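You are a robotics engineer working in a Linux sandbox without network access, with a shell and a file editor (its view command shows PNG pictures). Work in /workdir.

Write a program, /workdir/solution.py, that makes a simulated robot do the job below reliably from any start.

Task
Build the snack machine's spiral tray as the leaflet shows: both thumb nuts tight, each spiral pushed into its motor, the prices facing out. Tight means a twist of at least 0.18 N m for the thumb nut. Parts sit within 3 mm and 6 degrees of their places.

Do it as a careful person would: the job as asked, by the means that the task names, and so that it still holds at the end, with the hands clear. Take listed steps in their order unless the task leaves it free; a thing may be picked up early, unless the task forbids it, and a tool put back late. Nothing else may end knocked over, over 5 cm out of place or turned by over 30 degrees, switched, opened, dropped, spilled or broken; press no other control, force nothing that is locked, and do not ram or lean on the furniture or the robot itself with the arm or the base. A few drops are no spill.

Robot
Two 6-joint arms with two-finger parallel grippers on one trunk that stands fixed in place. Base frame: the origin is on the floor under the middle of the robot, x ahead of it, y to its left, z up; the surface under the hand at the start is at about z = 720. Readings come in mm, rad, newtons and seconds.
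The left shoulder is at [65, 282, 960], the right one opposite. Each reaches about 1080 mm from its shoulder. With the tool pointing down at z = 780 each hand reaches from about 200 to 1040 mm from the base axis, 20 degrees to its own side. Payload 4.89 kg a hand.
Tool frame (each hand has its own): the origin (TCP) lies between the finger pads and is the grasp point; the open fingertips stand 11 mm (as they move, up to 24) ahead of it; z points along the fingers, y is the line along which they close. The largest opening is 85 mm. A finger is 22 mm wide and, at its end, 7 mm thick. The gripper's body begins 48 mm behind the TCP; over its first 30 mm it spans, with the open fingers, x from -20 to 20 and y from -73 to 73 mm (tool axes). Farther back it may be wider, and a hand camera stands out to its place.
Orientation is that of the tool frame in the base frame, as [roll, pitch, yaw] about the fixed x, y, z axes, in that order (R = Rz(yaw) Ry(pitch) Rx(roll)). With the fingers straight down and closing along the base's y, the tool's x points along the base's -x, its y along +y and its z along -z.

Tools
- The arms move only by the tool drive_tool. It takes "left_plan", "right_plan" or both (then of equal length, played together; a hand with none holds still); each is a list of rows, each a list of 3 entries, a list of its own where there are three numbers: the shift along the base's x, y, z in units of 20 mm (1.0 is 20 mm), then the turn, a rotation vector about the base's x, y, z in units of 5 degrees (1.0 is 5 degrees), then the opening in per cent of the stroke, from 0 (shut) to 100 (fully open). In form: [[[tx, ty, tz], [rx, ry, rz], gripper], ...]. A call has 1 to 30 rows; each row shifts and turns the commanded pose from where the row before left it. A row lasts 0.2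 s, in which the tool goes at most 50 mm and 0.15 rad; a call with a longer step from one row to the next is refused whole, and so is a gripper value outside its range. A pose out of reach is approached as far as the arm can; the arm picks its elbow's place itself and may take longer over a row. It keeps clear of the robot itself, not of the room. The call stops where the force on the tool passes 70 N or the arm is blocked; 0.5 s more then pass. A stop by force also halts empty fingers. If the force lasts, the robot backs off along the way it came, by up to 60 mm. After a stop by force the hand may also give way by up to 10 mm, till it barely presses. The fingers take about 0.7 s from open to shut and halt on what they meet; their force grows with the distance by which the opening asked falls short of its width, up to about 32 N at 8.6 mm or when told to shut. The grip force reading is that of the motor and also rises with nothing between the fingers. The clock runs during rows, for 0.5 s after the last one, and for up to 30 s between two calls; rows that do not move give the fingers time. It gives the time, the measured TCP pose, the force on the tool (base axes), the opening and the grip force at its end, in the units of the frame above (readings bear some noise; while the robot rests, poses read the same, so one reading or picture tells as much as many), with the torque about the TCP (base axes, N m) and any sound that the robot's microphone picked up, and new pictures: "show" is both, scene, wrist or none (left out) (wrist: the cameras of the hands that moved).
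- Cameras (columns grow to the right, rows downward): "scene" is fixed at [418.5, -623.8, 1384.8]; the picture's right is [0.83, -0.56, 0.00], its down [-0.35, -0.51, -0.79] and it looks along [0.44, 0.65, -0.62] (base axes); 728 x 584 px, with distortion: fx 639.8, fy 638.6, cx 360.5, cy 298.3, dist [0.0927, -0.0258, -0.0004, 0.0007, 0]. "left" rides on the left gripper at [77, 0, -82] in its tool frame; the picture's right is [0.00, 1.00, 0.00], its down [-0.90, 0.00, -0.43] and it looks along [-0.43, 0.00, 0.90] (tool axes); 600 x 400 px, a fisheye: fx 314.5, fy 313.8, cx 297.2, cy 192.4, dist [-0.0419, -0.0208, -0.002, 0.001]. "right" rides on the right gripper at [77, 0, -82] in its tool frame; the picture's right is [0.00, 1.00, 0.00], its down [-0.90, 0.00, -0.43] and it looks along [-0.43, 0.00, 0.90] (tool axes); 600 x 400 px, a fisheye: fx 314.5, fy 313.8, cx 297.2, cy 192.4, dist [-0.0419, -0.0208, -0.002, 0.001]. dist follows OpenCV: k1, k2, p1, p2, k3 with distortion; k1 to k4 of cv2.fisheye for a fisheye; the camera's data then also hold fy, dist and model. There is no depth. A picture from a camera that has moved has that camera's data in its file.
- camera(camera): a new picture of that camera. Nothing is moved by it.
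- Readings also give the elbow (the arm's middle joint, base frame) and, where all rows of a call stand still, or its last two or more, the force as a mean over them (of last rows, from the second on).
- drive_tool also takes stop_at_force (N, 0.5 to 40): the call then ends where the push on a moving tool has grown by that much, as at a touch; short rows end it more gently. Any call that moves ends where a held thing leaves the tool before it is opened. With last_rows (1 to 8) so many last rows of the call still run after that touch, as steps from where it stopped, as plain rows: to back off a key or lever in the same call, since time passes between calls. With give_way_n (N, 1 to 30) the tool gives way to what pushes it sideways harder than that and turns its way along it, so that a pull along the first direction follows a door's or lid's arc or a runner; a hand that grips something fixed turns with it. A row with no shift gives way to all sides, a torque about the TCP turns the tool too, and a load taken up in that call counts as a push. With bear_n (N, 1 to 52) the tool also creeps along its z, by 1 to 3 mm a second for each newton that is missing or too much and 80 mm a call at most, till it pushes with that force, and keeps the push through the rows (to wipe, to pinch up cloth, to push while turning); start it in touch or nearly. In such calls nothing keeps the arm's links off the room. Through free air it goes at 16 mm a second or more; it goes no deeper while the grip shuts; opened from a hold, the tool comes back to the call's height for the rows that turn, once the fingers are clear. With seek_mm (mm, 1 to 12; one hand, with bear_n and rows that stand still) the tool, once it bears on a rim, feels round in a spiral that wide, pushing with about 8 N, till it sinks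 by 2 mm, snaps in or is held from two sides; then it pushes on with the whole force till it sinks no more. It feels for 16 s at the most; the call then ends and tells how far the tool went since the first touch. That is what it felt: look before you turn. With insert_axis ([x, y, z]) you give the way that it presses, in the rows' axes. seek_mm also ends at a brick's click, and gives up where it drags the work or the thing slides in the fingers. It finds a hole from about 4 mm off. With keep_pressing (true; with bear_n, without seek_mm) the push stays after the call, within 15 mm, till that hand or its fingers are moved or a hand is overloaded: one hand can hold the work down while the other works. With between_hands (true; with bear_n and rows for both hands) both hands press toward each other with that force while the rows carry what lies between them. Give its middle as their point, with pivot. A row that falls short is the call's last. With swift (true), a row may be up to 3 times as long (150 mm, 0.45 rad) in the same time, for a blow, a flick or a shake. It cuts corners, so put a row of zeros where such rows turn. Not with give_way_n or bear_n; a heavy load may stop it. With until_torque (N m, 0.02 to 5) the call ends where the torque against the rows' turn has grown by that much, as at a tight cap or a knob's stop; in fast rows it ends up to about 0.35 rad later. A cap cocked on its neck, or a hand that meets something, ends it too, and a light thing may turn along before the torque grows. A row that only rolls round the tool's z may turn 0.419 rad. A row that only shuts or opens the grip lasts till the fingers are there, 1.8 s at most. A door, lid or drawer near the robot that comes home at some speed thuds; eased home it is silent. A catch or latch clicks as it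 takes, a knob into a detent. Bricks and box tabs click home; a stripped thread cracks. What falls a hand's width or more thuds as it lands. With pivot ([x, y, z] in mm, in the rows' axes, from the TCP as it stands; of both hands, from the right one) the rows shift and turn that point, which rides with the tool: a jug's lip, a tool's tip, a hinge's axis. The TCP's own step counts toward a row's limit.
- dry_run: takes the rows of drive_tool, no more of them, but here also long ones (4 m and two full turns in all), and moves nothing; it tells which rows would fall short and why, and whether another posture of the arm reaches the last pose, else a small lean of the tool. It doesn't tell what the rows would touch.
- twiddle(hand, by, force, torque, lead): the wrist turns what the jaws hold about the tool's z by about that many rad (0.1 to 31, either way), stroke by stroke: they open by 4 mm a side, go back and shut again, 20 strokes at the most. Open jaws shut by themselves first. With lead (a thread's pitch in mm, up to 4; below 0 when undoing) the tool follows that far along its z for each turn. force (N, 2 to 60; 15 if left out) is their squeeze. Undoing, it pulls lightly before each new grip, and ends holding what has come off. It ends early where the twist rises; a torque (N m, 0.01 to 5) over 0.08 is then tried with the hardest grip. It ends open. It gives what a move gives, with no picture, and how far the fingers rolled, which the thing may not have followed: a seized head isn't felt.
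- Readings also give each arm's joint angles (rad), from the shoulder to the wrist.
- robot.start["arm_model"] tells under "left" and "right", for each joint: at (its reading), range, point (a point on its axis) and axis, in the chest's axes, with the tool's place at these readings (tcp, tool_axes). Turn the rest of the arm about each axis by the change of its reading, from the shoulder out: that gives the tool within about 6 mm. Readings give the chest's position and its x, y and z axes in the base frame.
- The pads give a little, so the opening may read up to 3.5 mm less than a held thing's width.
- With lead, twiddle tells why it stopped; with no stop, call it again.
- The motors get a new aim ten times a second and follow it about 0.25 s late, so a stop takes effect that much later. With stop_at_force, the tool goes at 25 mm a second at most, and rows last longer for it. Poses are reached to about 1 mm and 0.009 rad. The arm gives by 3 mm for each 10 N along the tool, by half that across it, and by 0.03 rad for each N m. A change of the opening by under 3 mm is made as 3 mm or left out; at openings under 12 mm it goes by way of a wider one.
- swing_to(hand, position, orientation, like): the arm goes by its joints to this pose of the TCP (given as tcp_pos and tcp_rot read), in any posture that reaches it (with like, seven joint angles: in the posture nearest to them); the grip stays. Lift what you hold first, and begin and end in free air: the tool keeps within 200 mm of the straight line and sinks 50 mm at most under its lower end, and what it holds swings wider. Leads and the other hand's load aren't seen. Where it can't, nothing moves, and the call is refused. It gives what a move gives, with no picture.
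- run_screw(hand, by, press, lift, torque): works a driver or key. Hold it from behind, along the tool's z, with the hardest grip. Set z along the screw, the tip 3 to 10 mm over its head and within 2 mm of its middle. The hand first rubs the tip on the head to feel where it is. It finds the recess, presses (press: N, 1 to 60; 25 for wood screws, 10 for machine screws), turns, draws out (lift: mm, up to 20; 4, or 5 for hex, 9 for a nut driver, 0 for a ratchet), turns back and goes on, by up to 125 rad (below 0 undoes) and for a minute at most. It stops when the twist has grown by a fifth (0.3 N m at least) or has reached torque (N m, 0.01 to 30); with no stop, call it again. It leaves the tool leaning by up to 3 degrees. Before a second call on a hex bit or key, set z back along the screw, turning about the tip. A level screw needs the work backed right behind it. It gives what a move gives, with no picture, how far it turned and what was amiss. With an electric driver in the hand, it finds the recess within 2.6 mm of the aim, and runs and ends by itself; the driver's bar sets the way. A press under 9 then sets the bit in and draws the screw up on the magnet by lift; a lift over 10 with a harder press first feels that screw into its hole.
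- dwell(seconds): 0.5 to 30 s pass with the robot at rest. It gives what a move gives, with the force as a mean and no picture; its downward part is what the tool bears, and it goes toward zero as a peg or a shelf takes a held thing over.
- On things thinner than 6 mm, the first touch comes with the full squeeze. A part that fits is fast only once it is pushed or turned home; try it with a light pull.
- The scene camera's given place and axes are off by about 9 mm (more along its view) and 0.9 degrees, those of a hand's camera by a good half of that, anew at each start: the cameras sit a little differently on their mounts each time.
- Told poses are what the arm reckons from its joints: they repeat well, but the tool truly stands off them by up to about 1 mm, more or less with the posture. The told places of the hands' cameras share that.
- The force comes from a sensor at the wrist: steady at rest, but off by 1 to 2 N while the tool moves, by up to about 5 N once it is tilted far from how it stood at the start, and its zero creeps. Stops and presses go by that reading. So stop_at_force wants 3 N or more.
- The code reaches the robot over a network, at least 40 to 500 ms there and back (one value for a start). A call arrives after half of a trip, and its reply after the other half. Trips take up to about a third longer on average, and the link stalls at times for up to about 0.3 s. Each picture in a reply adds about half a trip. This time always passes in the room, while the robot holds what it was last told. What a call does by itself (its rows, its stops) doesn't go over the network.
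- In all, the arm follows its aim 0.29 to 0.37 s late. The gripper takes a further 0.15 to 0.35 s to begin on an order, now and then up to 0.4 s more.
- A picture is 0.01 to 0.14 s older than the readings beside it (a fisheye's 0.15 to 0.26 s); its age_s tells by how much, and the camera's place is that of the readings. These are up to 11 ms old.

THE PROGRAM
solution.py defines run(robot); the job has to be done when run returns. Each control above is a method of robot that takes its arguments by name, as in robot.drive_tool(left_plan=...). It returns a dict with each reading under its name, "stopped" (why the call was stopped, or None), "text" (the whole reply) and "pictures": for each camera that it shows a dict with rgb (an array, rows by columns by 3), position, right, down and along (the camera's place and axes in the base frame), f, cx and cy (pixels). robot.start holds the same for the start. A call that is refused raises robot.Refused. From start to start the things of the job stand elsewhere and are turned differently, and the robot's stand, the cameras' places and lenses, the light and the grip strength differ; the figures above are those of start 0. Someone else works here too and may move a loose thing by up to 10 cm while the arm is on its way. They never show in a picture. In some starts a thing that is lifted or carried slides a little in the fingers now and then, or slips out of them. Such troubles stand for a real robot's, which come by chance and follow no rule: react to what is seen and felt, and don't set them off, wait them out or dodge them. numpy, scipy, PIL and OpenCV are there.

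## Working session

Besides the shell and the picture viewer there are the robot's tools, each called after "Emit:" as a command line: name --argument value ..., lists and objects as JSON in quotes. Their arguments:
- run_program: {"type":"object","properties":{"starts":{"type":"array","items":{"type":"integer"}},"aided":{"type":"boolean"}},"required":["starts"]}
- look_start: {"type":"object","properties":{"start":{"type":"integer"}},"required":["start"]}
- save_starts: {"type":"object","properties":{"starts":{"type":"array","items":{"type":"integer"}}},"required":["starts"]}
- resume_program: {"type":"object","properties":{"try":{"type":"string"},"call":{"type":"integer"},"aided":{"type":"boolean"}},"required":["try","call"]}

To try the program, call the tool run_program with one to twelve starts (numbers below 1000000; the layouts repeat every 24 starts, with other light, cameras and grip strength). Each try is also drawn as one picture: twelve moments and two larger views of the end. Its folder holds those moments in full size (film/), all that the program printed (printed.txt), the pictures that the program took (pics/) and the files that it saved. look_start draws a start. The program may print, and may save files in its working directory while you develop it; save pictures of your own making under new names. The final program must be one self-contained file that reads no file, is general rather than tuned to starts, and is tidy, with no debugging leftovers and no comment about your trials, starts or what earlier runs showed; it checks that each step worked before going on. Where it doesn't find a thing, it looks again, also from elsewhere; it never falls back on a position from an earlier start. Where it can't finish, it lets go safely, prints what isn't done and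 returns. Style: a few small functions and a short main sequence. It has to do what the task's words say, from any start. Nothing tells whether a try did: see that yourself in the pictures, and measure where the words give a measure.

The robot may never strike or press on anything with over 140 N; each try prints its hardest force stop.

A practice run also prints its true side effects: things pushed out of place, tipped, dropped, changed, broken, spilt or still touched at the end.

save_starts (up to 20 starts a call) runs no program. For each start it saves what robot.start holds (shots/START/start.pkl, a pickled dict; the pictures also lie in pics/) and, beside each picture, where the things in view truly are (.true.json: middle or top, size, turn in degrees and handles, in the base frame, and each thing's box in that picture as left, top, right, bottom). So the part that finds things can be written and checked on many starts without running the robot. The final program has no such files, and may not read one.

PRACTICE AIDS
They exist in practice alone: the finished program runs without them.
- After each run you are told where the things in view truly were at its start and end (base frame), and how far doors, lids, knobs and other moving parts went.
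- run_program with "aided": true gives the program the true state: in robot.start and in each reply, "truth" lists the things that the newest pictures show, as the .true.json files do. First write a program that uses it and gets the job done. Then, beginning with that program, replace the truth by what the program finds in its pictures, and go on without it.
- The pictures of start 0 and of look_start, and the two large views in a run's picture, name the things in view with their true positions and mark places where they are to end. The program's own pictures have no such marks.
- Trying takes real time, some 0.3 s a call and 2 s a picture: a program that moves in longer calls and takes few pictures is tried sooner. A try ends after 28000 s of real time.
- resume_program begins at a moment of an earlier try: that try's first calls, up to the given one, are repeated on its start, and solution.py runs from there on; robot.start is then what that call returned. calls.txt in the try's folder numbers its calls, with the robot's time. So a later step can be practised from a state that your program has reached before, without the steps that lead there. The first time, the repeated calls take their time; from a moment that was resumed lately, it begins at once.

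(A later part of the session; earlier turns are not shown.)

```bash
cd /workdir && cat dev/p4_job.py
```

```text
# ---------------------------------------------------------------- choosing grasps

LIFT = 60.0       # how far the hand goes straight down to a thing and up from it
REGRASP = 5.0     # the cost of setting a thing down on the way
HANDOVER = 8.0    # the cost of passing it to the other hand
PEG = 21.0        # how far a spiral is pushed along its lane
HUB = 61.5        # where along a spiral the pads hold both its hub and its wire
TILTS = 0, 15, -15, 28, -28, 38, -38, 45, -45
MEETING = pose((640, 0, 1000), yaw=-35)


@dataclass
class Hop:
    """One carry: the grasp is the tool in the thing's frame, the goal lies in the tray's frame."""
    cost: float = np.inf
    arm: Arm = None
    grasp: np.ndarray = None
    width: float = 0.0
    goal: np.ndarray = None
    onward: 'Hop' = None    # the other hand's part, if the thing changes hands


def closings(thing):
    """The directions along which the jaws can close on the thing, with its width."""
    axes, size = thing.pose[:3, :3].T, thing.kind.size
    ways = list(zip(axes, size))
    if thing.kind is SPIRAL:
        level = unit(np.cross(Z, axes[0]))
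        ways = [(unit(level + lean * np.cross(axes[0], level)), size[1]) for lean in (0, 0.14, -0.14, 0.3, -0.3)]
    if thing.kind is NUT:
        ways += [(unit(axes[0] + sign * axes[1]), size[0]) for sign in (1, -1)]
    return [(sign * axis, width) for axis, width in ways for sign in (1, -1) if width < 60 and abs(axis[2]) < 0.87]


def spots_along(thing, along):
    """Where the pads may hold the thing, measured from its middle along a direction, with the cost."""
    if thing.kind is SPIRAL:
        return [(HUB * along @ thing.pose[:3, 0], 0.0), (20.0, 2.0), (-20.0, 2.0)]
    length = abs(along @ thing.pose[:3, :3]) @ thing.kind.size
    shares = (0,) if thing.kind is NUT else (0, 0.18, -0.18, 0.33, -0.33) + (0.45, -0.45) * bool(thing.kind.holder)
    return [(s * length, 12 * s ** 2 + abs(s) * length / 60) for s in shares if abs(s) * length < 55]


def grasps(thing):
    """All grasps of the thing as it lies, the plainest first: cost, tool in its frame, width."""
    kind, found, back = thing.kind, [], inv(thing.pose)
    for y, width in closings(thing):
        along, frame = unit(np.cross(Z, y)), thing.pose.copy()
        frame[:3, :3] = np.column_stack([along, y, np.cross(along, y)])
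        points = apply(inv(frame), thing.points())
        for (aside, cost), tilt, bite in product(spots_along(thing, along), TILTS, kind.bites):
            depths = points[abs(points[:, 0] - aside) < 5, 2]
            top, thickness = depths.min(), np.ptp(depths)
            sine, cosine = abs(np.sin(np.radians(tilt))), np.cos(np.radians(tilt))
            tips = top + min(bite, thickness - 1.0) - 11 * sine
            grip = top + 25 if kind is SPIRAL else max(tips - 9 * cosine, top + 2)
            tool = frame @ pose((aside, 0, grip), pitch=tilt) @ pose(((tips - grip) / cosine - fingertip(width)) * Z)
            cost += (tilt / (28 if thickness > 8 else 14)) ** 2 + 3 * abs(y[2]) + (bite != kind.bites[0])
            found.append((cost, back @ tool, width))
    return sorted(found, key=lambda grasp: grasp[0])


def strain(arm, thing, grasp, width, obstacles):
    """How awkward a grasp is for the arm: infinite if out of reach or in the way of things."""
    tool = thing.pose @ grasp
    if tool[2, 2] > -0.45 or not (arm.reaches(tool) and arm.reaches(backed(tool, LIFT))):
        return np.inf
    room = clearance(arm, tool, width + SPARE, obstacles, thing.points()[:, 2].min())
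    stretch, roll, _ = arm.posture(tool)
    return np.inf if room < 0.8 else 4 / min(room, 10) + max(0, stretch - 785) / 15 + 0.05 * abs(roll)


def nearby(obstacles, frame):
    """The obstacles that a hand can meet at that place."""
    return obstacles[norm(obstacles[:, :2] - frame[:2, 3], axis=1) < 150 + 2 * (obstacles[:, 2] - TABLE)]


def holds_on(bench, thing, obstacles):
    """Yields the grasps that an arm can make on the thing, the plainest first, each after its plain cost."""
    obstacles = nearby(obstacles, thing.pose)
    for plain, grasp, width in grasps(thing):
        if distance(apply(inv(grasp), thing.kind.skin), hand_boxes(width)[6:]) > 2:
            tried = 3 * sum(norm(offset(tool, thing.pose @ grasp) * [1, 1, 1, 30, 30, 30]) < 5 for tool in bench.misses)
            for arm in bench.arms:
                if (cost := plain + tried + strain(arm, thing, grasp, width, obstacles)) < np.inf:
                    yield plain, Hop(cost, arm, grasp, width)


def pushes(thing, grasp):
    """Whether the thing can be pushed home in that grasp: a spiral needs a hold near its hub."""
    return thing.kind is not SPIRAL or grasp[0, 3] > HUB - 25


def best_hop(bench, thing, goals, obstacles):
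    """The cheapest carry to one of the goals; each comes with the cost of what is left after it."""
    best, least, there = Hop(), min(left for _, left in goals), {}
    for plain, hold in holds_on(bench, thing, obstacles):
        if plain + least + 0.8 > best.cost:
            break
        for goal, left in goals:
            if hold.cost + left + 0.4 < best.cost and (left or pushes(thing, hold.grasp)):
                placed, key = Thing(thing.kind, bench.tray.pose @ goal), tuple(goal[:2, 3])
                there[key] = there[key] if key in there else nearby(obstacles, placed.pose)
                cost = hold.cost + left + strain(hold.arm, placed, hold.grasp, hold.width, there[key])
                best = replace(hold, cost=cost, goal=goal) if cost < best.cost else best
    return best


def meeting(give, take):
    """The thing's pose for a handover: between the arms, with both hands leaning alike."""
    across = give.arm.sign * unit(take.grasp[:3, 2] - give.grasp[:3, 2])
    ahead = unit(np.cross(give.grasp[:3, 2] + take.grasp[:3, 2] - 0.05 * give.grasp[:3, 0], across))
    frame = MEETING.copy()
    frame[:3, :3] = MEETING[:3, :3] @ [ahead, across, np.cross(ahead, across)]
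    return frame


def can_meet(give, take):
    frame = meeting(give, take)
    return all(one.arm.reaches(frame @ one.grasp) and distance(
        apply(inv(other.grasp) @ one.grasp @ pose(-back * Z), hand_kind(one.width + SPARE).skin),
        hand_boxes(other.width + SPARE)) > 5 for back in (0, 12, 24) for one, other in ((give, take), (take, give)))


def best_handover(bench, thing, goals, obstacles):
    """The cheapest carry to one of the goals in which the thing changes hands."""
    gives = [hold for _, hold in islice(holds_on(bench, thing, obstacles), 100)]
    takes = [replace(hold, cost=hold.cost + left, goal=goal) for goal, left in goals
             for _, hold in islice(holds_on(bench, Thing(thing.kind, bench.tray.pose @ goal), obstacles), 100)
             if pushes(thing, hold.grasp)]
    pairs = [(give, take) for give, take in product(gives, takes)
             if give.arm is not take.arm and give.grasp[:3, 2] @ take.grasp[:3, 2] < 0.6]
    for give, take in sorted(pairs, key=lambda pair: pair[0].cost + pair[1].cost)[:5000]:
        if can_meet(give, take):
            return replace(give, cost=give.cost + HANDOVER + take.cost, goal=take.goal, onward=take)
    return Hop()


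def ways_to_sit(thing, seat):
    if thing.kind is SPIRAL:
        return [seat @ pose(roll=np.degrees(np.arctan2(*thing.pose[2, 1:3])))]
    return [seat @ twin for twin in thing.kind.twins]


def stopovers(bench, thing, seat, obstacles):
    """Free places in the tray where the thing can wait for another grasp."""
    kind = thing.kind
    if kind is SPIRAL:
        return [pose(-PEG * X) @ way for way in ways_to_sit(thing, seat)]
    if kind.holder:
        seats = [seat for other, seat in SEATS if (other.size == kind.size).all()]
        return [seat @ flip for seat in seats for flip in FLIPS[:2] if not any(
            norm(apply(bench.tray.pose, seat[:3, 3]) - t.pose[:3, 3]) < 20 for t in bench.things(thing)[1:])]
    lying = [r for rest in kind.rests[1:] for r in (rest, rest.T) if r[2, :3] @ thing.pose[2, :3] > 0.7 * thing.pose[2, 2] + 0.5]
    rests = [UPRIGHT] + lying
    spots = [pose((x, y, FLOOR + kind.half_height(rest)), yaw) @ rest for rest in rests
             for x, y in ((-45, -112), (-45, 0), (-45, 112), (10, -75), (10, 75)) for yaw in range(0, 360, 45)]
    points = apply(inv(bench.tray.pose), nearby(obstacles, bench.tray.pose))
    return [spot for spot in spots if distance(apply(inv(spot), points), kind.boxes) > 4]


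def route(bench, thing, seat, obstacles, stops=2):
    """One hand's next carry on the thing's way to its seat: straight there, or to a stopover."""
    goals = [(way, 0.0) for way in ways_to_sit(thing, seat)]
    hop = best_hop(bench, thing, goals, obstacles)
    untried = stopovers(bench, thing, seat, obstacles) if stops and hop.cost > REGRASP + 3 else []
    while untried:
        hopes = [(spot, REGRASP + 3 + 12 * (spot[2, 2] < 0.5)) for spot in untried]
        hop = best_hop(bench, thing, goals + hopes, obstacles)
        if not any(hop.goal is spot for spot in untried):
            return hop
        untried = [spot for spot in untried if spot is not hop.goal]
        onward = route(bench, Thing(thing.kind, bench.tray.pose @ hop.goal), seat, obstacles, stops - 1)
        goals.append((hop.goal, REGRASP + onward.cost))
        if onward.cost < 3 + 12 * (hop.goal[2, 2] < 0.5) + 2:
            break
    return best_hop(bench, thing, goals, obstacles) if len(goals) > 1 else hop


def plan(bench, thing, seat):
    """The best next carry. A thing that has fallen over may be passed from hand to hand to right it."""
    obstacles = bench.obstacles(thing)
    hops = [route(bench, thing, seat, obstacles)]
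    if hops[0].cost > HANDOVER + 4 and thing.pose[2, 2] < 0.9:
        goals = [(way, 0.0) for way in ways_to_sit(thing, seat)]
        goals += [(spot, REGRASP + 3) for spot in stopovers(bench, thing, seat, obstacles) if spot[2, 2] > 0.9][:8]
        hops.append(best_handover(bench, thing, goals, obstacles))
    return min(hops, key=lambda hop: hop.cost)


# ---------------------------------------------------------------- handling

NEAREST = 570.0    # nothing is drawn nearer to the robot than this
# How freely a fit may move a held thing, in the tool's axes: as it was taken, and after a slide.
GRIPPED, SLIDING = (0.08, 1, 0.02, 0.001, 0.001, 0.002), (4, 1, 4, 0.003, 0.15, 0.003)


def close_in(arm, tool, depth, back=Z):
    """Lowers the open hand over a thing, minding the last part of the way."""
    arm.settle(pose((depth + 6) * back) @ tool)
    if arm.feel(offset(arm.tool, tool)[:3] @ back * back, 8, stride=4) > 1.5:
        raise Trouble('something is in the way of the fingers')


def grip(thing, hop, back):
    """Takes hold of the thing, coming from that side. Returns its pose in the tool's frame."""
    arm, aimed = hop.arm, inv(hop.grasp)
    close_in(arm, thing.pose @ hop.grasp, thing.kind.bites[0], back)
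    # Jaws that shut on nothing would push their tips into the table.
    for opening in (hop.width - 10, 0) if hop.width > 20 else (0,):
        arm.jaws(opening)
        if abs(arm.gap - hop.width + 1) > 2 + hop.width / 20:
            raise Trouble(f'the jaws missed the {thing.kind.name}')
    return nudged(aimed, offset(aimed, inv(arm.tool) @ thing.pose) * [1, 0, 1, 0, 1, 0])


def pick(bench, thing, hop):
    """Finds the thing once more from above and grips it. Returns its pose in the tool's frame."""
    arm, tool = hop.arm, thing.pose @ hop.grasp
    arm.opening = hop.width + SPARE
    bench.bring(arm, backed(tool, LIFT))
    seen, score = judge([arm.shoot()], thing, (3, 3, 0.05, 0.001, 0.001, 0.02), bench.things(thing), (1.5, 3))
    if score < DOUBTFUL - 0.05:
        raise Trouble(f'the {thing.kind.name} has been moved')
    # Where a divider ends is seen better from its sides.
    thing.pose = seen.pose @ pose((inv(seen.pose) @ thing.pose)[0, 3] * X * (thing.kind is DIVIDER))
    return grip(thing, hop, upward(tool))


def in_hand(thing, hop, held, shots, trust=0.15):
    """The held thing as the shots show it: as it was gripped, unless it is seen to have slid."""
    arm = hop.arm
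    if not arm.holds(hop.width):
        raise Trouble(f'the {thing.kind.name} slipped out')
    axes = arm.tool[:3, :3]
    seen, share = fit(shots, Thing(thing.kind, arm.tool @ held), GRIPPED, axes=axes, slack=2)
    slides = [pose(12 * Z, pitch=turn) @ pose((drop - 12) * Z) for drop in (0, 5, 10) for turn in (0, 10, -10)]
    fits = [fit(shots, Thing(thing.kind, arm.tool @ slide @ held), SLIDING, axes=axes)
            for slide in (slides if share < 0.5 else slides[:1])]
    slid, better = max(fits, key=lambda f: f[1])
    return slid if better > share + trust else seen


def hand_over(bench, thing, hop, held):
    """Passes the thing to the other hand in free air. Returns its pose in that hand's frame."""
    giver, taker, frame = hop.arm, hop.onward.arm, meeting(hop, hop.onward)
    bench.bring(giver, frame @ hop.grasp)
    tool, bench.active, taker.opening = frame @ hop.onward.grasp, None, hop.onward.width + SPARE
    leaving = taker
    try:
        taker.move(tool @ pose(-150 * Z), tool @ pose(-LIFT * Z))
        seen = in_hand(thing, hop, held, [giver.shoot(), taker.shoot()], 0.05)
        held = grip(seen, hop.onward, -(seen.pose @ hop.onward.grasp)[:3, 2])
        leaving = giver
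        return held
    finally:
        leaving.jaws(leaving.gap + SPARE)
        leaving.move(leaving.tool @ pose(-LIFT * Z), leaving.tool @ pose(-150 * Z), stride=20)


def sight(bench, thing, hop, held, trust=0.15):
    """Measures the tray and the held thing in one picture. Returns the thing's pose in the tool."""
    shots = [hop.arm.shoot()]
    seen = in_hand(thing, hop, held, shots, trust)
    bench.follow_tray(shots, [seen])
    return inv(hop.arm.tool) @ seen.pose


def sink(arm, goal, depth):
    """Lowers the held thing into its seat, feeling for it from the rim. True if it went home."""
    arm.settle(raised(goal, depth + 10))
    arm.feel((goal[2, 3] - 6 - arm.tool[2, 3]) * Z, 8 if depth else 4)
    if depth and arm.tool[2, 3] - goal[2, 3] > depth / 2:
        arm.seek()
    return arm.tool[2, 3] - goal[2, 3] < max(depth - 4, 5)


def plug(arm, along):
    """Pushes the peg of the spiral that lies in its lane into the motor. True if it went home."""
    arm.rise(0.8)
    start = arm.tool
    if arm.feel((PEG + 12) * along, 7, stride=1.0) < 17:
        return True
    arm.move(start, stride=10)
    return False


def unplug(bench, thing, arm):
    """Draws a gripped spiral back along its lane if its peg is in a motor or under the bar."""
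    beyond = apply(inv(bench.tray.pose), thing.points())[:, 0].max() - 74
    if thing.kind is SPIRAL and lies_on(bench.tray, thing) and beyond > 0:
        arm.move(pose(-beyond * bench.tray.pose[:3, 0]) @ arm.tool, stride=4)


def place(bench, thing, hop, gripped, seated):
    """Carries the gripped thing to the hop's goal and sets it in."""
    arm, kind = hop.arm, thing.kind
    depth = kind.depth if seated or kind.holder else 0
    plugged = seated and kind is SPIRAL
    landing = pose(-PEG * X * plugged) @ hop.goal
    bench.bring(arm, raised(bench.tray.pose @ landing @ inv(gripped), LIFT + 20))
    held = sight(bench, thing, hop, gripped)
    for trust in (0.15, 0, 0.3, 0):
        arm.move(raised(bench.tray.pose @ landing @ inv(held), depth + 12), stride=20)
        held = sight(bench, thing, hop, gripped, trust)
        home = sink(arm, bench.tray.pose @ landing @ inv(held), depth)
        if plug(arm, bench.tray.pose[:3, 0]) if plugged else home:
            thing.pose = bench.tray.pose @ hop.goal
            return
    raise Trouble(f'the {kind.name} does not go in')


def let_go(arm, width):
    arm.jaws(width + SPARE)
    arm.move(backed(arm.tool, LIFT), stride=20)


def whereabouts(bench, thing, lost, goal):
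    """Where to look first for a thing that left the fingers at that pose."""
    if norm((lost - bench.tray.pose @ goal)[:2, 3]) < 20:
        return bench.tray.pose @ goal
    return pose((*(lost - thing.pose)[:2, 3], 0)) @ thing.pose


def put_down(bench, thing, hop, held, origin):
    """After trouble: takes the thing back to the tool pose where it was gripped, if it is still held."""
    arm = hop.arm
    arm.jaws(0)
    if arm.holds(hop.width) and origin is not None:
        arm.rise(20)
        bench.bring(arm, backed(origin, LIFT))
        sink(arm, origin, 25 if thing.kind.holder and abs(thing.pose[2, 2]) > 0.9 else 0)
    else:
        thing.pose = whereabouts(bench, thing, arm.tool @ held, hop.goal)


def carry(bench, thing, hop, seated):
    """Makes one hop. A thing that cannot be set in goes back to where it came from."""
    tool, held = thing.pose @ hop.grasp, None
    try:
        held = pick(bench, thing, hop)
        unplug(bench, thing, hop.arm)
        origin = hop.arm.tool
        bench.loose.remove(thing)
        hop.arm.move(raised(origin, LIFT) if thing.kind is SPIRAL else backed(origin, LIFT), stride=20)
        if hop.onward:
            held, hop, origin = hand_over(bench, thing, hop, held), hop.onward, None
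        place(bench, thing, hop, held, seated)
    except Trouble:
        bench.misses += [tool, tool @ pose(yaw=180)]
        if thing not in bench.loose:
            put_down(bench, thing, hop, held, origin)
        raise
    finally:
        bench.loose = [t for t in bench.loose if t is not thing] + [thing]
        let_go(hop.arm, hop.width)


def roomier(thing, obstacles):
    """The level shift that leaves the thing the least crowded, and well on the table."""
    def crowding(shift):
        local = [apply(inv(thing.pose), obstacles - share * shift) for share in (0.3, 0.6, 1)]
        return sum(np.exp(-gaps(points, thing.kind.boxes) / 6).sum() for points in local)

    shifts = [apply(pose(yaw=yaw), 30 * X) for yaw in range(0, 360, 20)]
    return sorted((s for s in shifts if s[0] > -1 or thing.pose[0, 3] + s[0] > NEAREST), key=crowding)


def shove(bench, thing):
    """Drags a thing that the jaws cannot get at into more room, under the shut fingertips."""
    obstacles, points = nearby(bench.obstacles(thing), thing.pose), thing.points()
    length = thing.pose[:3, thing.kind.size.argmax()] * thing.kind.size.max()
    tops = [np.r_[spot[:2], points[norm((points - spot)[:, :2], axis=1) < 10, 2].max() + fingertip(0)]
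            for spot in thing.pose[:3, 3] + np.outer((0, 0.25, -0.25), length)]
    for shift, top in product(roomier(thing, obstacles)[:6], tops):
        tools = [(arm, pose(top, yaw) @ DOWN) for arm, yaw in product(bench.arms, range(0, 360, 30))]
        room, arm, tool = max(((min(clearance(arm, pose(share * shift) @ tool, 0, obstacles) for share in (0, 0.5, 1)), arm, tool)
                               for arm, tool in tools if arm.reaches(pose(shift + LIFT * Z) @ tool)),
                              key=lambda way: way[0], default=(0, None, None))
        if room > 1.5:
            arm.opening = 0
            bench.bring(arm, raised(tool, LIFT))
            arm.settle(raised(tool, 8))
            arm.feel(-16 * Z, 4)
            arm.drive([np.r_[shift / 10, 0, 0, 0]] * 10, bear_n=6)
            arm.rise(LIFT)
            thing.pose = pose(shift) @ thing.pose
            return
    raise Trouble(f'the {thing.kind.name} is out of reach')


# ---------------------------------------------------------------- the job

SEATS = ([(MOTOR, pose((95, y, 34))) for y in LANES.values()] + [(BAR, pose((95, 0, 68)))]
         + [(NUT, pose((95, y, 87.5))) for y in STUDS] + [(SPIRAL, pose((0.7, y, 31))) for y in LANES.values()]
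         + [(DIVIDER, pose((-12, y, 32))) for y in CLIPS]
         + [(TAGS[colour], pose((-108, y, 22))) for colour, y in LANES.items()])
TIGHT_NUT = 81.5    # the height of its middle


def sits(bench, thing, seat):
    """Whether the thing was seen in that seat, the right way round."""
    allowed = {NUT: (3, 3, 8, 0.1, 0.1, 1), SPIRAL: (2.5, 4.5, 3, 1, 0.08, 0.08)}.get(thing.kind, (3, 3, 3, 0.1, 0.1, 0.1))
    seen = inv(bench.tray.pose) @ thing.pose
    return any((abs(offset(way, seen)) < allowed).all() for way in ways_to_sit(thing, seat))


def persist(bench, step, *details):
    """Does a step. After any trouble it looks over the table again and begins the step anew."""
    for attempt in range(7):
        try:
            if attempt:
                bench.survey(20 * (attempt % 3 - 1))
            return step(bench, *details)
        except Trouble as trouble:
            print(f'Trouble: {trouble}.')
    raise Trouble('the same step failed again and again')


def install(bench, kind, seat, fitting=True):
    """Brings a loose thing of a kind into the seat, hop by hop, and sees that it is there."""
    target = apply(bench.tray.pose, seat[:3, 3])
    things = sorted((t for t in bench.loose if t.kind is kind), key=lambda t: norm(t.pose[:3, 3] - target))
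    for thing in things:
        for _ in range(7):
            bench.examine(thing)
            if sits(bench, thing, seat):
                return thing
            hop = plan(bench, thing, seat)
            if hop.arm:
                carry(bench, thing, hop, fitting and norm(hop.goal[:3, 3] - seat[:3, 3]) < 1)
            elif thing is things[-1] or lies_on(bench.tray, thing):
                shove(bench, thing)
            else:
                break
    raise Trouble(f'there is no {kind.name} that can be brought to its place')


def free_shift(bench):
    """The way over the table that brings the tray nearest without its meeting anything."""
    points = bench.obstacles(bench.tray)
    local = apply(inv(bench.tray.pose), points)
    points = points[(abs(local[:, :2]) > TRAY.size[:2] / 2).any(1)]
    room = apply(bench.tray.pose, corners(TRAY.boxes[:1]))[:, 0].min() - NEAREST
    shifts = [np.array([-x, y, 0.0]) for x in np.arange(room, 15, -10) for y in range(-40, 41, 10)]
    outline = np.array([block((*TRAY.size[:2], 200))])
    margin = min(10, distance(apply(inv(bench.tray.pose), points), outline) - 0.5)
    for shift in sorted(shifts, key=lambda s: s[0] + 0.7 * abs(s[1])):
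        if all(distance(apply(inv(bench.tray.pose), points - share * shift), outline) > margin
               for share in np.linspace(1, 0.1, 10)):
            return shift
    return None


def drag_tray(bench, shift):
    """Slides the tray by its nearest middle clip, with the fingers against the walls behind that."""
    arm, width = bench.arms[0], 10.2
    outward = bench.tray.pose[0, 0] > 0
    handle = pose((-89.5 if outward else 65, 0, FLOOR + 2.5 + fingertip(width)), 0 if outward else 180) @ DOWN
    arm.opening = width + SPARE
    bench.bring(arm, raised(bench.tray.pose @ handle, LIFT + 30))
    bench.follow_tray([arm.shoot()])
    try:
        close_in(arm, bench.tray.pose @ handle, 20)
        arm.jaws(0)
        left = arm.feel(shift, 35, stride=5)
        bench.shift_tray(pose(shift - left * unit(shift)) @ bench.tray.pose)
        arm.move(pose(4 * -unit(shift)) @ arm.tool)
    finally:
        let_go(arm, width)
    bench.follow_tray(bench.look_at(bench.tray, [Z]))


def fetch_tray(bench):
    """Draws the tray toward the robot, so that the left hand reaches straight down all over it."""
    spots = [pose((x, y, 150)) @ DOWN for x in (-108, 95) for y in (-112, 112)]
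    if any(bench.arms[0].posture(bench.tray.pose @ spot)[0] > 785 for spot in spots):
        install(bench, BAR, pose((0, 0, FLOOR + 6)), fitting=False)
        if (shift := free_shift(bench)) is not None:
            drag_tray(bench, shift)


def tighten(bench, nut, seat):
    """Runs the nut down its stud until the twist rises, and sees that it has come down."""
    for _ in range(3):
        spot = pose(apply(bench.tray.pose, (*seat[:2, 3], 0))[:3] * [1, 1, 0] + nut.pose[2, 3] * Z)
        tools = [raised(spot, fingertip(28) - 1.5) @ twin @ DOWN for twin in NUT.twins]
        arm = min(bench.arms, key=lambda arm: arm.posture(tools[0])[0])
        tool = min(tools, key=lambda tool: abs(arm.posture(tool)[1]))
        arm.opening = 28 + SPARE
        bench.bring(arm, raised(tool, LIFT))
        close_in(arm, tool, 12)
        for _ in range(6):
            stopped = arm.read(arm.robot.twiddle(hand=arm.side, by=31, force=15, torque=0.3, lead=1.0))
            if stopped:
                break
        arm.opening = arm.gap
        arm.rise(LIFT)
        bench.examine(nut)
        if 'twist' in (stopped or '') and apply(inv(bench.tray.pose), nut.pose[:3, 3])[2] < TIGHT_NUT + 2:
            return
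    raise Trouble('a thumb nut does not come tight')


def fit_part(bench, kind, seat):
    thing = install(bench, kind, seat)
    if kind is NUT:
        tighten(bench, thing, seat)
    elif kind is not SPIRAL:
        thing.pose = bench.tray.pose @ seat
    bench.loose.remove(thing)
    bench.fitted.append(thing)


def empty_seats(bench):
    return [(kind, seat) for kind, seat in SEATS
            if not any(t.kind is kind and sits(bench, t, seat) for t in bench.fitted)]


def inspect(bench):
    """Looks at the finished tray. Parts in its lanes that have left their seats count as loose again."""
    shots = bench.look_at(bench.tray, [Z + 0.5 * side for side in (X, Y, -X, -Y)])
    bench.follow_tray(shots)
    for thing in [t for t in bench.fitted if t.kind not in (MOTOR, BAR, NUT)]:
        seen, score = judge(shots, thing, LEANING, bench.things(thing), (1, 2))
        if score < DOUBTFUL or norm(offset(thing.pose, seen.pose)[:3]) > 3:
            bench.fitted.remove(thing)
            bench.loose.append(thing)


def prepare(bench):
    persist(bench, Bench.survey)
    persist(bench, fetch_tray)


def build(bench):
    for _ in range(3):
        for kind, seat in empty_seats(bench):
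            persist(bench, fit_part, kind, seat)
        persist(bench, inspect)
        if not empty_seats(bench):
            return
    raise Trouble('parts keep leaving their seats')


def withdraw(bench):
    for arm in bench.arms:
        try:
            bench.fly(arm, arm.park)
        except (Trouble, arm.robot.Refused) as trouble:
            print(f'Not parked: {trouble}.')


def run(robot):
    bench = Bench(robot)
    try:
        prepare(bench)
        build(bench)
        print('The tray is built.')
    except (Trouble, robot.Refused) as trouble:
        print(f'Not done: {trouble}. Still to fit:', ', '.join(kind.name for kind, _ in empty_seats(bench)))
    withdraw(bench)
```

```bash
cd /workdir && cat dev/p3_arms.py
```

```text
# ---------------------------------------------------------------- the arms

DOWN, CAMERA = pose(pitch=180), np.array([77, 0, -82])
OPEN, SPARE = 85.0, 9.0    # the widest opening; how much wider than a thing the jaws open


class Trouble(Exception):
    """A step did not work."""


class Arm:
    def __init__(self, robot, side):
        self.robot, self.side, self.sign = robot, side, 1 if side == 'left' else -1
        self.base = np.array([60, 420 * self.sign, 960])
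        self.park = pose((450, 500 * self.sign, 1000)) @ DOWN
        self.mount, self.opening = UPRIGHT, OPEN
        self.read(robot.start)

    def read(self, reply):
        self.tool = pose(reply[self.side + '_tcp_pos'], *np.degrees(reply[self.side + '_tcp_rot'])[::-1])
        self.gap = reply[self.side + '_finger_gap']
        return reply['stopped']

    def posture(self, tool):
        """For a tool pose: how far the arm stretches, the hand's roll, and the wrist's joints."""
        centre = tool[:3, 3] - 242 * tool[:3, 2] - self.base
        heading = np.arctan2(centre[1], centre[0]) + self.sign * np.arcsin(134 / max(134, norm(centre[:2])))
        across = np.array([-np.sin(heading), np.cos(heading), 0])
        link = unit(np.cross(tool[:3, 2], across))
        joints = centre - np.array([0 * link, 100 * link, 100 * link + 134 * self.sign * -across])
        return norm(joints[2]), np.arctan2(-link @ tool[:3, 1], -link @ tool[:3, 0]), joints + self.base

    def reaches(self, tool):
        stretch, roll, _ = self.posture(tool)
        return stretch < 808 and abs(roll) < 2.9

    def path(self, start, goal, count):
        """Poses on the straight way, turning the way round that the wrist can follow."""
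        rolls = np.linspace(self.posture(start)[1], self.posture(goal)[1], count + 1)
        for share, roll in zip(np.linspace(0, 1, count + 1), rolls):
            frame = start + share * (goal - start)
            z = unit(frame[:3, 2])
            y = unit(np.cross(z, X))
            frame[:3, :3] = np.column_stack([np.cross(y, z), y, z])
            yield frame @ pose(yaw=np.degrees(self.posture(frame)[1] - roll))

    def steps(self, start, goal, stride):
        turn = max(norm(offset(*pair)[3:]) for pair in pairwise(self.path(start, goal, 8)))
        count = np.ceil(max(8 * turn / 0.12, norm(offset(start, goal)[:3]) / stride) - 0.001)
        return [offset(*pair) for pair in pairwise(self.path(start, goal, int(count)))]

    def drive(self, steps, **options):
        """Plays the steps as rows. Returns why the arm was stopped, if it was."""
        rows = [[list(s[:3] / 20), list(np.degrees(s[3:]) / 5), self.opening / OPEN * 100] for s in steps]
        for first in range(0, len(rows), 30):
            reply = self.robot.drive_tool(**{self.side + '_plan': rows[first:first + 30]}, **options)
            if self.read(reply):
                return reply['stopped']
        return None

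    def move(self, *way, stride=40):
        """Goes through free air by these poses and comes to rest."""
        steps = [step for pair in pairwise((self.tool, *way)) for step in self.steps(*pair, stride)]
        stopped = self.drive(steps + [np.zeros(6)] * 2)
        if stopped or norm(offset(self.tool, way[-1])[:3]) > 12:
            raise Trouble(f'the {self.side} arm did not arrive ({stopped})')

    def settle(self, goal):
        """Goes to the pose and takes out what the arm misses it by."""
        self.move(goal, stride=15)
        for _ in range(4):
            miss = offset(self.tool, goal)
            if norm(miss * [1, 1, 0.3, 30, 30, 60]) < 0.35:
                break
            self.drive([0.6 * miss, np.zeros(6)])

    def feel(self, shift, force, stride=2.0):
        """Shifts the tool until it touches something. Returns how much of the way is left."""
        start, count = self.tool, int(norm(shift) / stride) + 1
        self.drive([np.r_[shift / count, 0, 0, 0]] * count, stop_at_force=force)
        return norm(shift) - offset(start, self.tool)[:3] @ unit(shift)

    def seek(self):
        """Feels round for the hole on whose rim the held thing bears."""
        self.drive([np.zeros(6)] * 2, bear_n=8, seek_mm=3, insert_axis=[0, 0, -1])

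    def jaws(self, opening):
        self.opening = min(opening, OPEN)
        self.drive([np.zeros(6)])

    def holds(self, width):
        return self.opening == 0 and self.gap > width / 2

    def rise(self, height):
        self.move(raised(self.tool, height), stride=20)

    def shoot(self):
        picture = self.robot.camera(camera=self.side)['pictures'][self.side]
        return Shot(picture, self.tool, self.gap, self.mount)


def upward(tool):
    """The steepest way along the faces of the pads."""
    return unit(Z - tool[2, 1] * tool[:3, 1])


def backed(tool, length):
    return pose(length * upward(tool)) @ tool


def clearance(arm, tool, opening, obstacles, ground=TABLE):
    """How far the hand and the wrist stay from the obstacle points, up to 20 mm; 0 if under the ground."""
    back = inv(tool)
    joints = apply(back, arm.posture(tool)[2])
    boxes = np.vstack([hand_boxes(opening), [block((100, 100, 100), joint) for joint in joints]])
    if apply(tool, corners(boxes))[:, 2].min() < ground:
        return 0.0
    points, room = apply(back, obstacles), 20.0
    for group in (boxes[:6], boxes[6:11], boxes[11:]):
        near = ((points > group.min((0, 1)) - room) & (points < group.max((0, 1)) + room)).all(1)
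        room = min(room, distance(points[near], group))
    return room


# ---------------------------------------------------------------- the table and what is on it

PARTS = {BAR: 1, DIVIDER: 3, **{tag: 1 for tag in TAGS.values()}, MOTOR: 4, NUT: 2, SPIRAL: 4}
SURVEY = {'left': [(640, 200), (780, 170), (640, 400), (720, 560), (880, 400), (900, 560)],
          'right': [(640, -60), (640, -300), (760, -180), (880, -90), (900, -330)]}
SIGHT_LINES = [np.array([-x, y, 1]) for x, y in ((0.18, 0), (0.53, 0), (0.27, 0.53), (0.27, -0.53))]
TRACKING, UNMOVED = (8, 8, 0.4, 0.001, 0.001, 0.05), (0.01, 0.01, 0.4, 0.001, 0.001, 0.0001)


class Bench:
    """The two arms and what they have seen of the things on the table."""

    def __init__(self, robot):
        self.arms = [Arm(robot, side) for side in SURVEY]
        self.active = self.tray = self.leaflet = self.handled = None
        self.loose, self.fitted, self.racks = [], [], np.zeros((0, 3))
        self.refuted = []    # things that were not there at a closer look
        self.mishaps = []    # things as they were when there was trouble with them
        self.misses = []     # tool poses from which a carry failed

    def things(self, without=None):
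        return [t for t in [self.tray, self.leaflet] + self.fitted + self.loose if t not in (None, without)]

    def obstacles(self, without=None):
        """Points on everything but the table top and the tray's floor, and under the fitted bar."""
        points = [t.points()[TRAY.skin[:, 2] > FLOOR] if t is self.tray else t.points() for t in self.things(without)]
        points += [apply(raised(t.pose, -drop), BAR.skin) for t in self.fitted if t.kind is BAR for drop in (16, 32)]
        return np.vstack(points + [self.racks])

    def way_out(self, arm, tool):
        """Poses that lead up over the things and back from the leaflet."""
        top = raised(tool, max(0, TABLE + (130 if arm.opening else 175) - tool[2, 3]))
        while arm.posture(top)[0] > 808:
            top[:2, 3] += 5 * unit(arm.base[:2] - top[:2, 3])
        if self.leaflet is None:
            return [top]
        beyond = max(0, apply(inv(self.leaflet.pose), top[:3, 3])[0] + 90)
        return [top, pose(-beyond * self.leaflet.pose[:3, 0]) @ top]

    def fly(self, arm, goal):
        arm.move(*self.way_out(arm, arm.tool), *self.way_out(arm, goal)[::-1], goal)

    def bring(self, arm, goal):
        """Takes one arm to a pose in free air, with the other one out of its way."""
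        if self.active is not arm:
            idle = self.arms[arm is self.arms[0]]
            self.fly(idle, idle.park)
            self.active = arm
        self.fly(arm, goal)

    def shoot_from(self, arm, tool):
        arm.opening = OPEN
        self.bring(arm, tool)
        return arm.shoot()

    def viewpoints(self, arm, target, heights):
        """Yields tool poses with the target in clear view, each with the way from it to the camera."""
        outward = np.degrees(np.arctan2(*(target - arm.base)[1::-1]))
        leaflet = self.leaflet.points() if self.leaflet else np.zeros((0, 3))
        for yaw, lean, sight, height in product(range(0, 360, 45), (0, 30), SIGHT_LINES, heights):
            tool = pose(height * Z, outward, -lean) @ pose(yaw=yaw) @ DOWN
            eye, ray = apply(tool, CAMERA), tool[:3, :3] @ sight
            back = ray / ray[2] * (TABLE + eye[2] - target[2])
            tool[:3, 3] += target + back - eye
            if arm.reaches(tool) and clearance(arm, tool, OPEN, leaflet) > 15:
                yield tool, back

    def look_at(self, thing, sides):
        """Close shots of a thing, from as near to these directions as one of the arms gets."""
        target, others = thing.pose[:3, 3] + 0.6 * thing.kind.half_height(thing.pose) * Z, self.things(thing)

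        def hidden(back):
            return any(shaded(*np.split(apply(inv(t.pose), [target + back, target]), 2), t.kind.boxes)[0]
                       for t in others)

        def choice(arm):
            views = [(tool, back, norm(back) / 100 + 0.15 * abs(arm.posture(tool)[1]) + 4 * (1 + tool[2, 2])
                      + 2 * hidden(back)) for tool, back in self.viewpoints(arm, target, (135, 200))]
            picks = [min(((cost - 8 * unit(back) @ unit(side), tool) for tool, back, cost in views),
                         key=lambda v: v[0], default=(np.inf, None)) for side in sides]
            return sum(cost for cost, _ in picks) + 0.5 * (arm is not self.active), arm, picks

        cost, arm, picks = min(map(choice, self.arms), key=lambda c: c[0])
        return [self.shoot_from(arm, tool) for _, tool in picks if cost < np.inf]

    def load(self):
        return self.fitted + [thing for thing in self.loose if lies_on(self.tray, thing)]

    def shift_tray(self, frame):
        """Notes a new pose of the tray; what lies on it goes along."""
        for thing in self.load():
            thing.pose = frame @ inv(self.tray.pose) @ thing.pose
        self.tray.pose = frame

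    def follow_tray(self, shots, held=()):
        """Measures the tray anew in shots that show it, or the motors and the bar fitted to it."""
        whole = copy(TRAY)
        whole.edges = np.vstack([TRAY.edges] + [moved(t.kind.edges, inv(self.tray.pose) @ t.pose)
                                                for t in self.fitted if t.kind in (MOTOR, BAR)])

        def track(guess, spread, slack):
            level = Thing(whole, pose((*guess.pose[:2, 3], TABLE), np.degrees(np.arctan2(*guess.pose[1::-1, 0]))))
            load = [Thing(t.kind, level.pose @ inv(self.tray.pose) @ t.pose) for t in self.load()]
            return fit(shots, level, spread, [level, *load, *held], slack)

        still, near, far = (track(self.tray, *how) for how in ((UNMOVED, 1), (TRACKING, 3), (TRACKING, 9)))
        tray, share = far if far[1] > near[1] + 0.05 else near
        # One poor shot tells less about the tray than the earlier ones did.
        if len(shots) == 1 and share < min(0.65, still[1] + 0.08):
            tray = still[0]
        if share < 0.6:
            found, better = track(next(Overview(shots).guesses(TRAY, UPRIGHT)), TRACKING, 5)
            tray, share = (found, better) if better > share + 0.08 else (tray, share)
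        if share < 0.36:
            raise Trouble('the tray is not where it was')
        self.shift_tray(tray.pose)

    def calibrate(self, arm, shots):
        """Finds the tray if need be, and how the arm's camera truly sits."""
        self.tray = self.tray or find_tray(shots)
        if self.tray is None:
            raise Trouble('the tray is not in view')
        views = list(self.viewpoints(arm, self.tray.pose[:3, 3], (180,)))
        for roll in (-1.5, 0, 1.5, 2.7):
            tool = min(views, key=lambda v: abs(arm.posture(v[0])[1] - roll) + norm(v[1]) / 50 + 6 * v[0][2, 2])[0]
            shots = shots + [self.shoot_from(arm, tool)]
        points = apply(self.tray.pose, TRAY.edges[:, :3])
        mount, frame, residual = calibrate([s for s in shots if s.sees(points).mean() > 0.4], self.tray)
        if residual > 0.5:
            self.tray = None
            raise Trouble('the shots of the tray do not agree')
        arm.mount, self.tray.pose = mount, frame
        for shot in shots:
            shot.camera = shot.told @ mount
        return shots

    def wanted(self, kind):
        return PARTS[kind] - sum(t.kind is kind for t in self.fitted)

    def track_down(self, lost):
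        """Looks closely all round the place of a mishap. Returns the shots and the likeliest pose."""
        shots = self.look_at(lost, [Z + 0.6 * side for side in (X, Y, -X, -Y)])
        others = [t for t in self.things(self.handled) if not among(t, [lost])]
        return shots, search(shots, lost, 110, others)[0]

    def survey(self, yaw=0):
        """Looks for the loose things all over the table, and closely where there were mishaps."""
        shots, expected = [], self.loose + [self.leaflet] * bool(self.leaflet)
        for arm in sorted(self.arms, key=lambda arm: arm is not (self.active or self.arms[0])):
            own = []
            for spot in SURVEY[arm.side]:
                tool = pose((*spot, TABLE + 265), yaw * arm.sign) @ DOWN
                own.append(self.shoot_from(arm, self.way_out(arm, tool)[0]))
            shots += self.calibrate(arm, own) if arm.mount is UPRIGHT else own
        self.follow_tray(best_shots(shots, self.tray, self.load(), 3))
        if self.handled:
            self.mishaps = [t for t in self.mishaps if not among(t, [self.handled], 40)] + [copy(self.handled)]
        for lost in [t for t in self.mishaps if self.wanted(t.kind)][-3:]:
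            close, found = self.track_down(lost)
            shots, expected = shots + close, [found] + expected
        overview = Overview(shots)
        self.leaflet = (detect(overview, LEAFLET, 1, [self.tray], expected) or [self.leaflet])[0]
        self.racks, self.loose = find_racks(overview, self.tray), []
        for kind in PARTS:
            self.loose += detect(overview, kind, self.wanted(kind), self.things(), expected, self.refuted)

    def examine(self, thing):
        """Looks at both broad sides of a thing, or else at its ends, to find how it lies and faces."""
        axes = [thing.pose[:3, i] for i in np.argsort(thing.kind.size)]
        level = [unit(axis * [1, 1, 0]) for axis in axes if abs(axis[2]) < 0.8]
        self.handled, fits, shots = thing, [], []
        for side in (level[0] + 0.3 * level[-1], 0.5 * level[0] - 0.8 * level[-1]):
            pair = self.look_at(thing, [Z + 0.55 * side, Z - 0.55 * side])
            if lies_on(self.tray, thing):
                self.follow_tray(pair)
            fits.append(identify(pair, thing, self.things(thing)))
            shots += pair
            if fits[-1][1] > LIKELY:
                break
        else:
            found, score = search(shots, thing, 60, self.things(thing))
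            fits.append((found, score / MARGIN))
        seen, score = max(fits, key=lambda f: f[1])
        if score < DOUBTFUL + 0.03:
            self.refuted.append(copy(thing))
            raise Trouble(f'the {thing.kind.name} is not where it was')
        thing.pose = seen.pose
```

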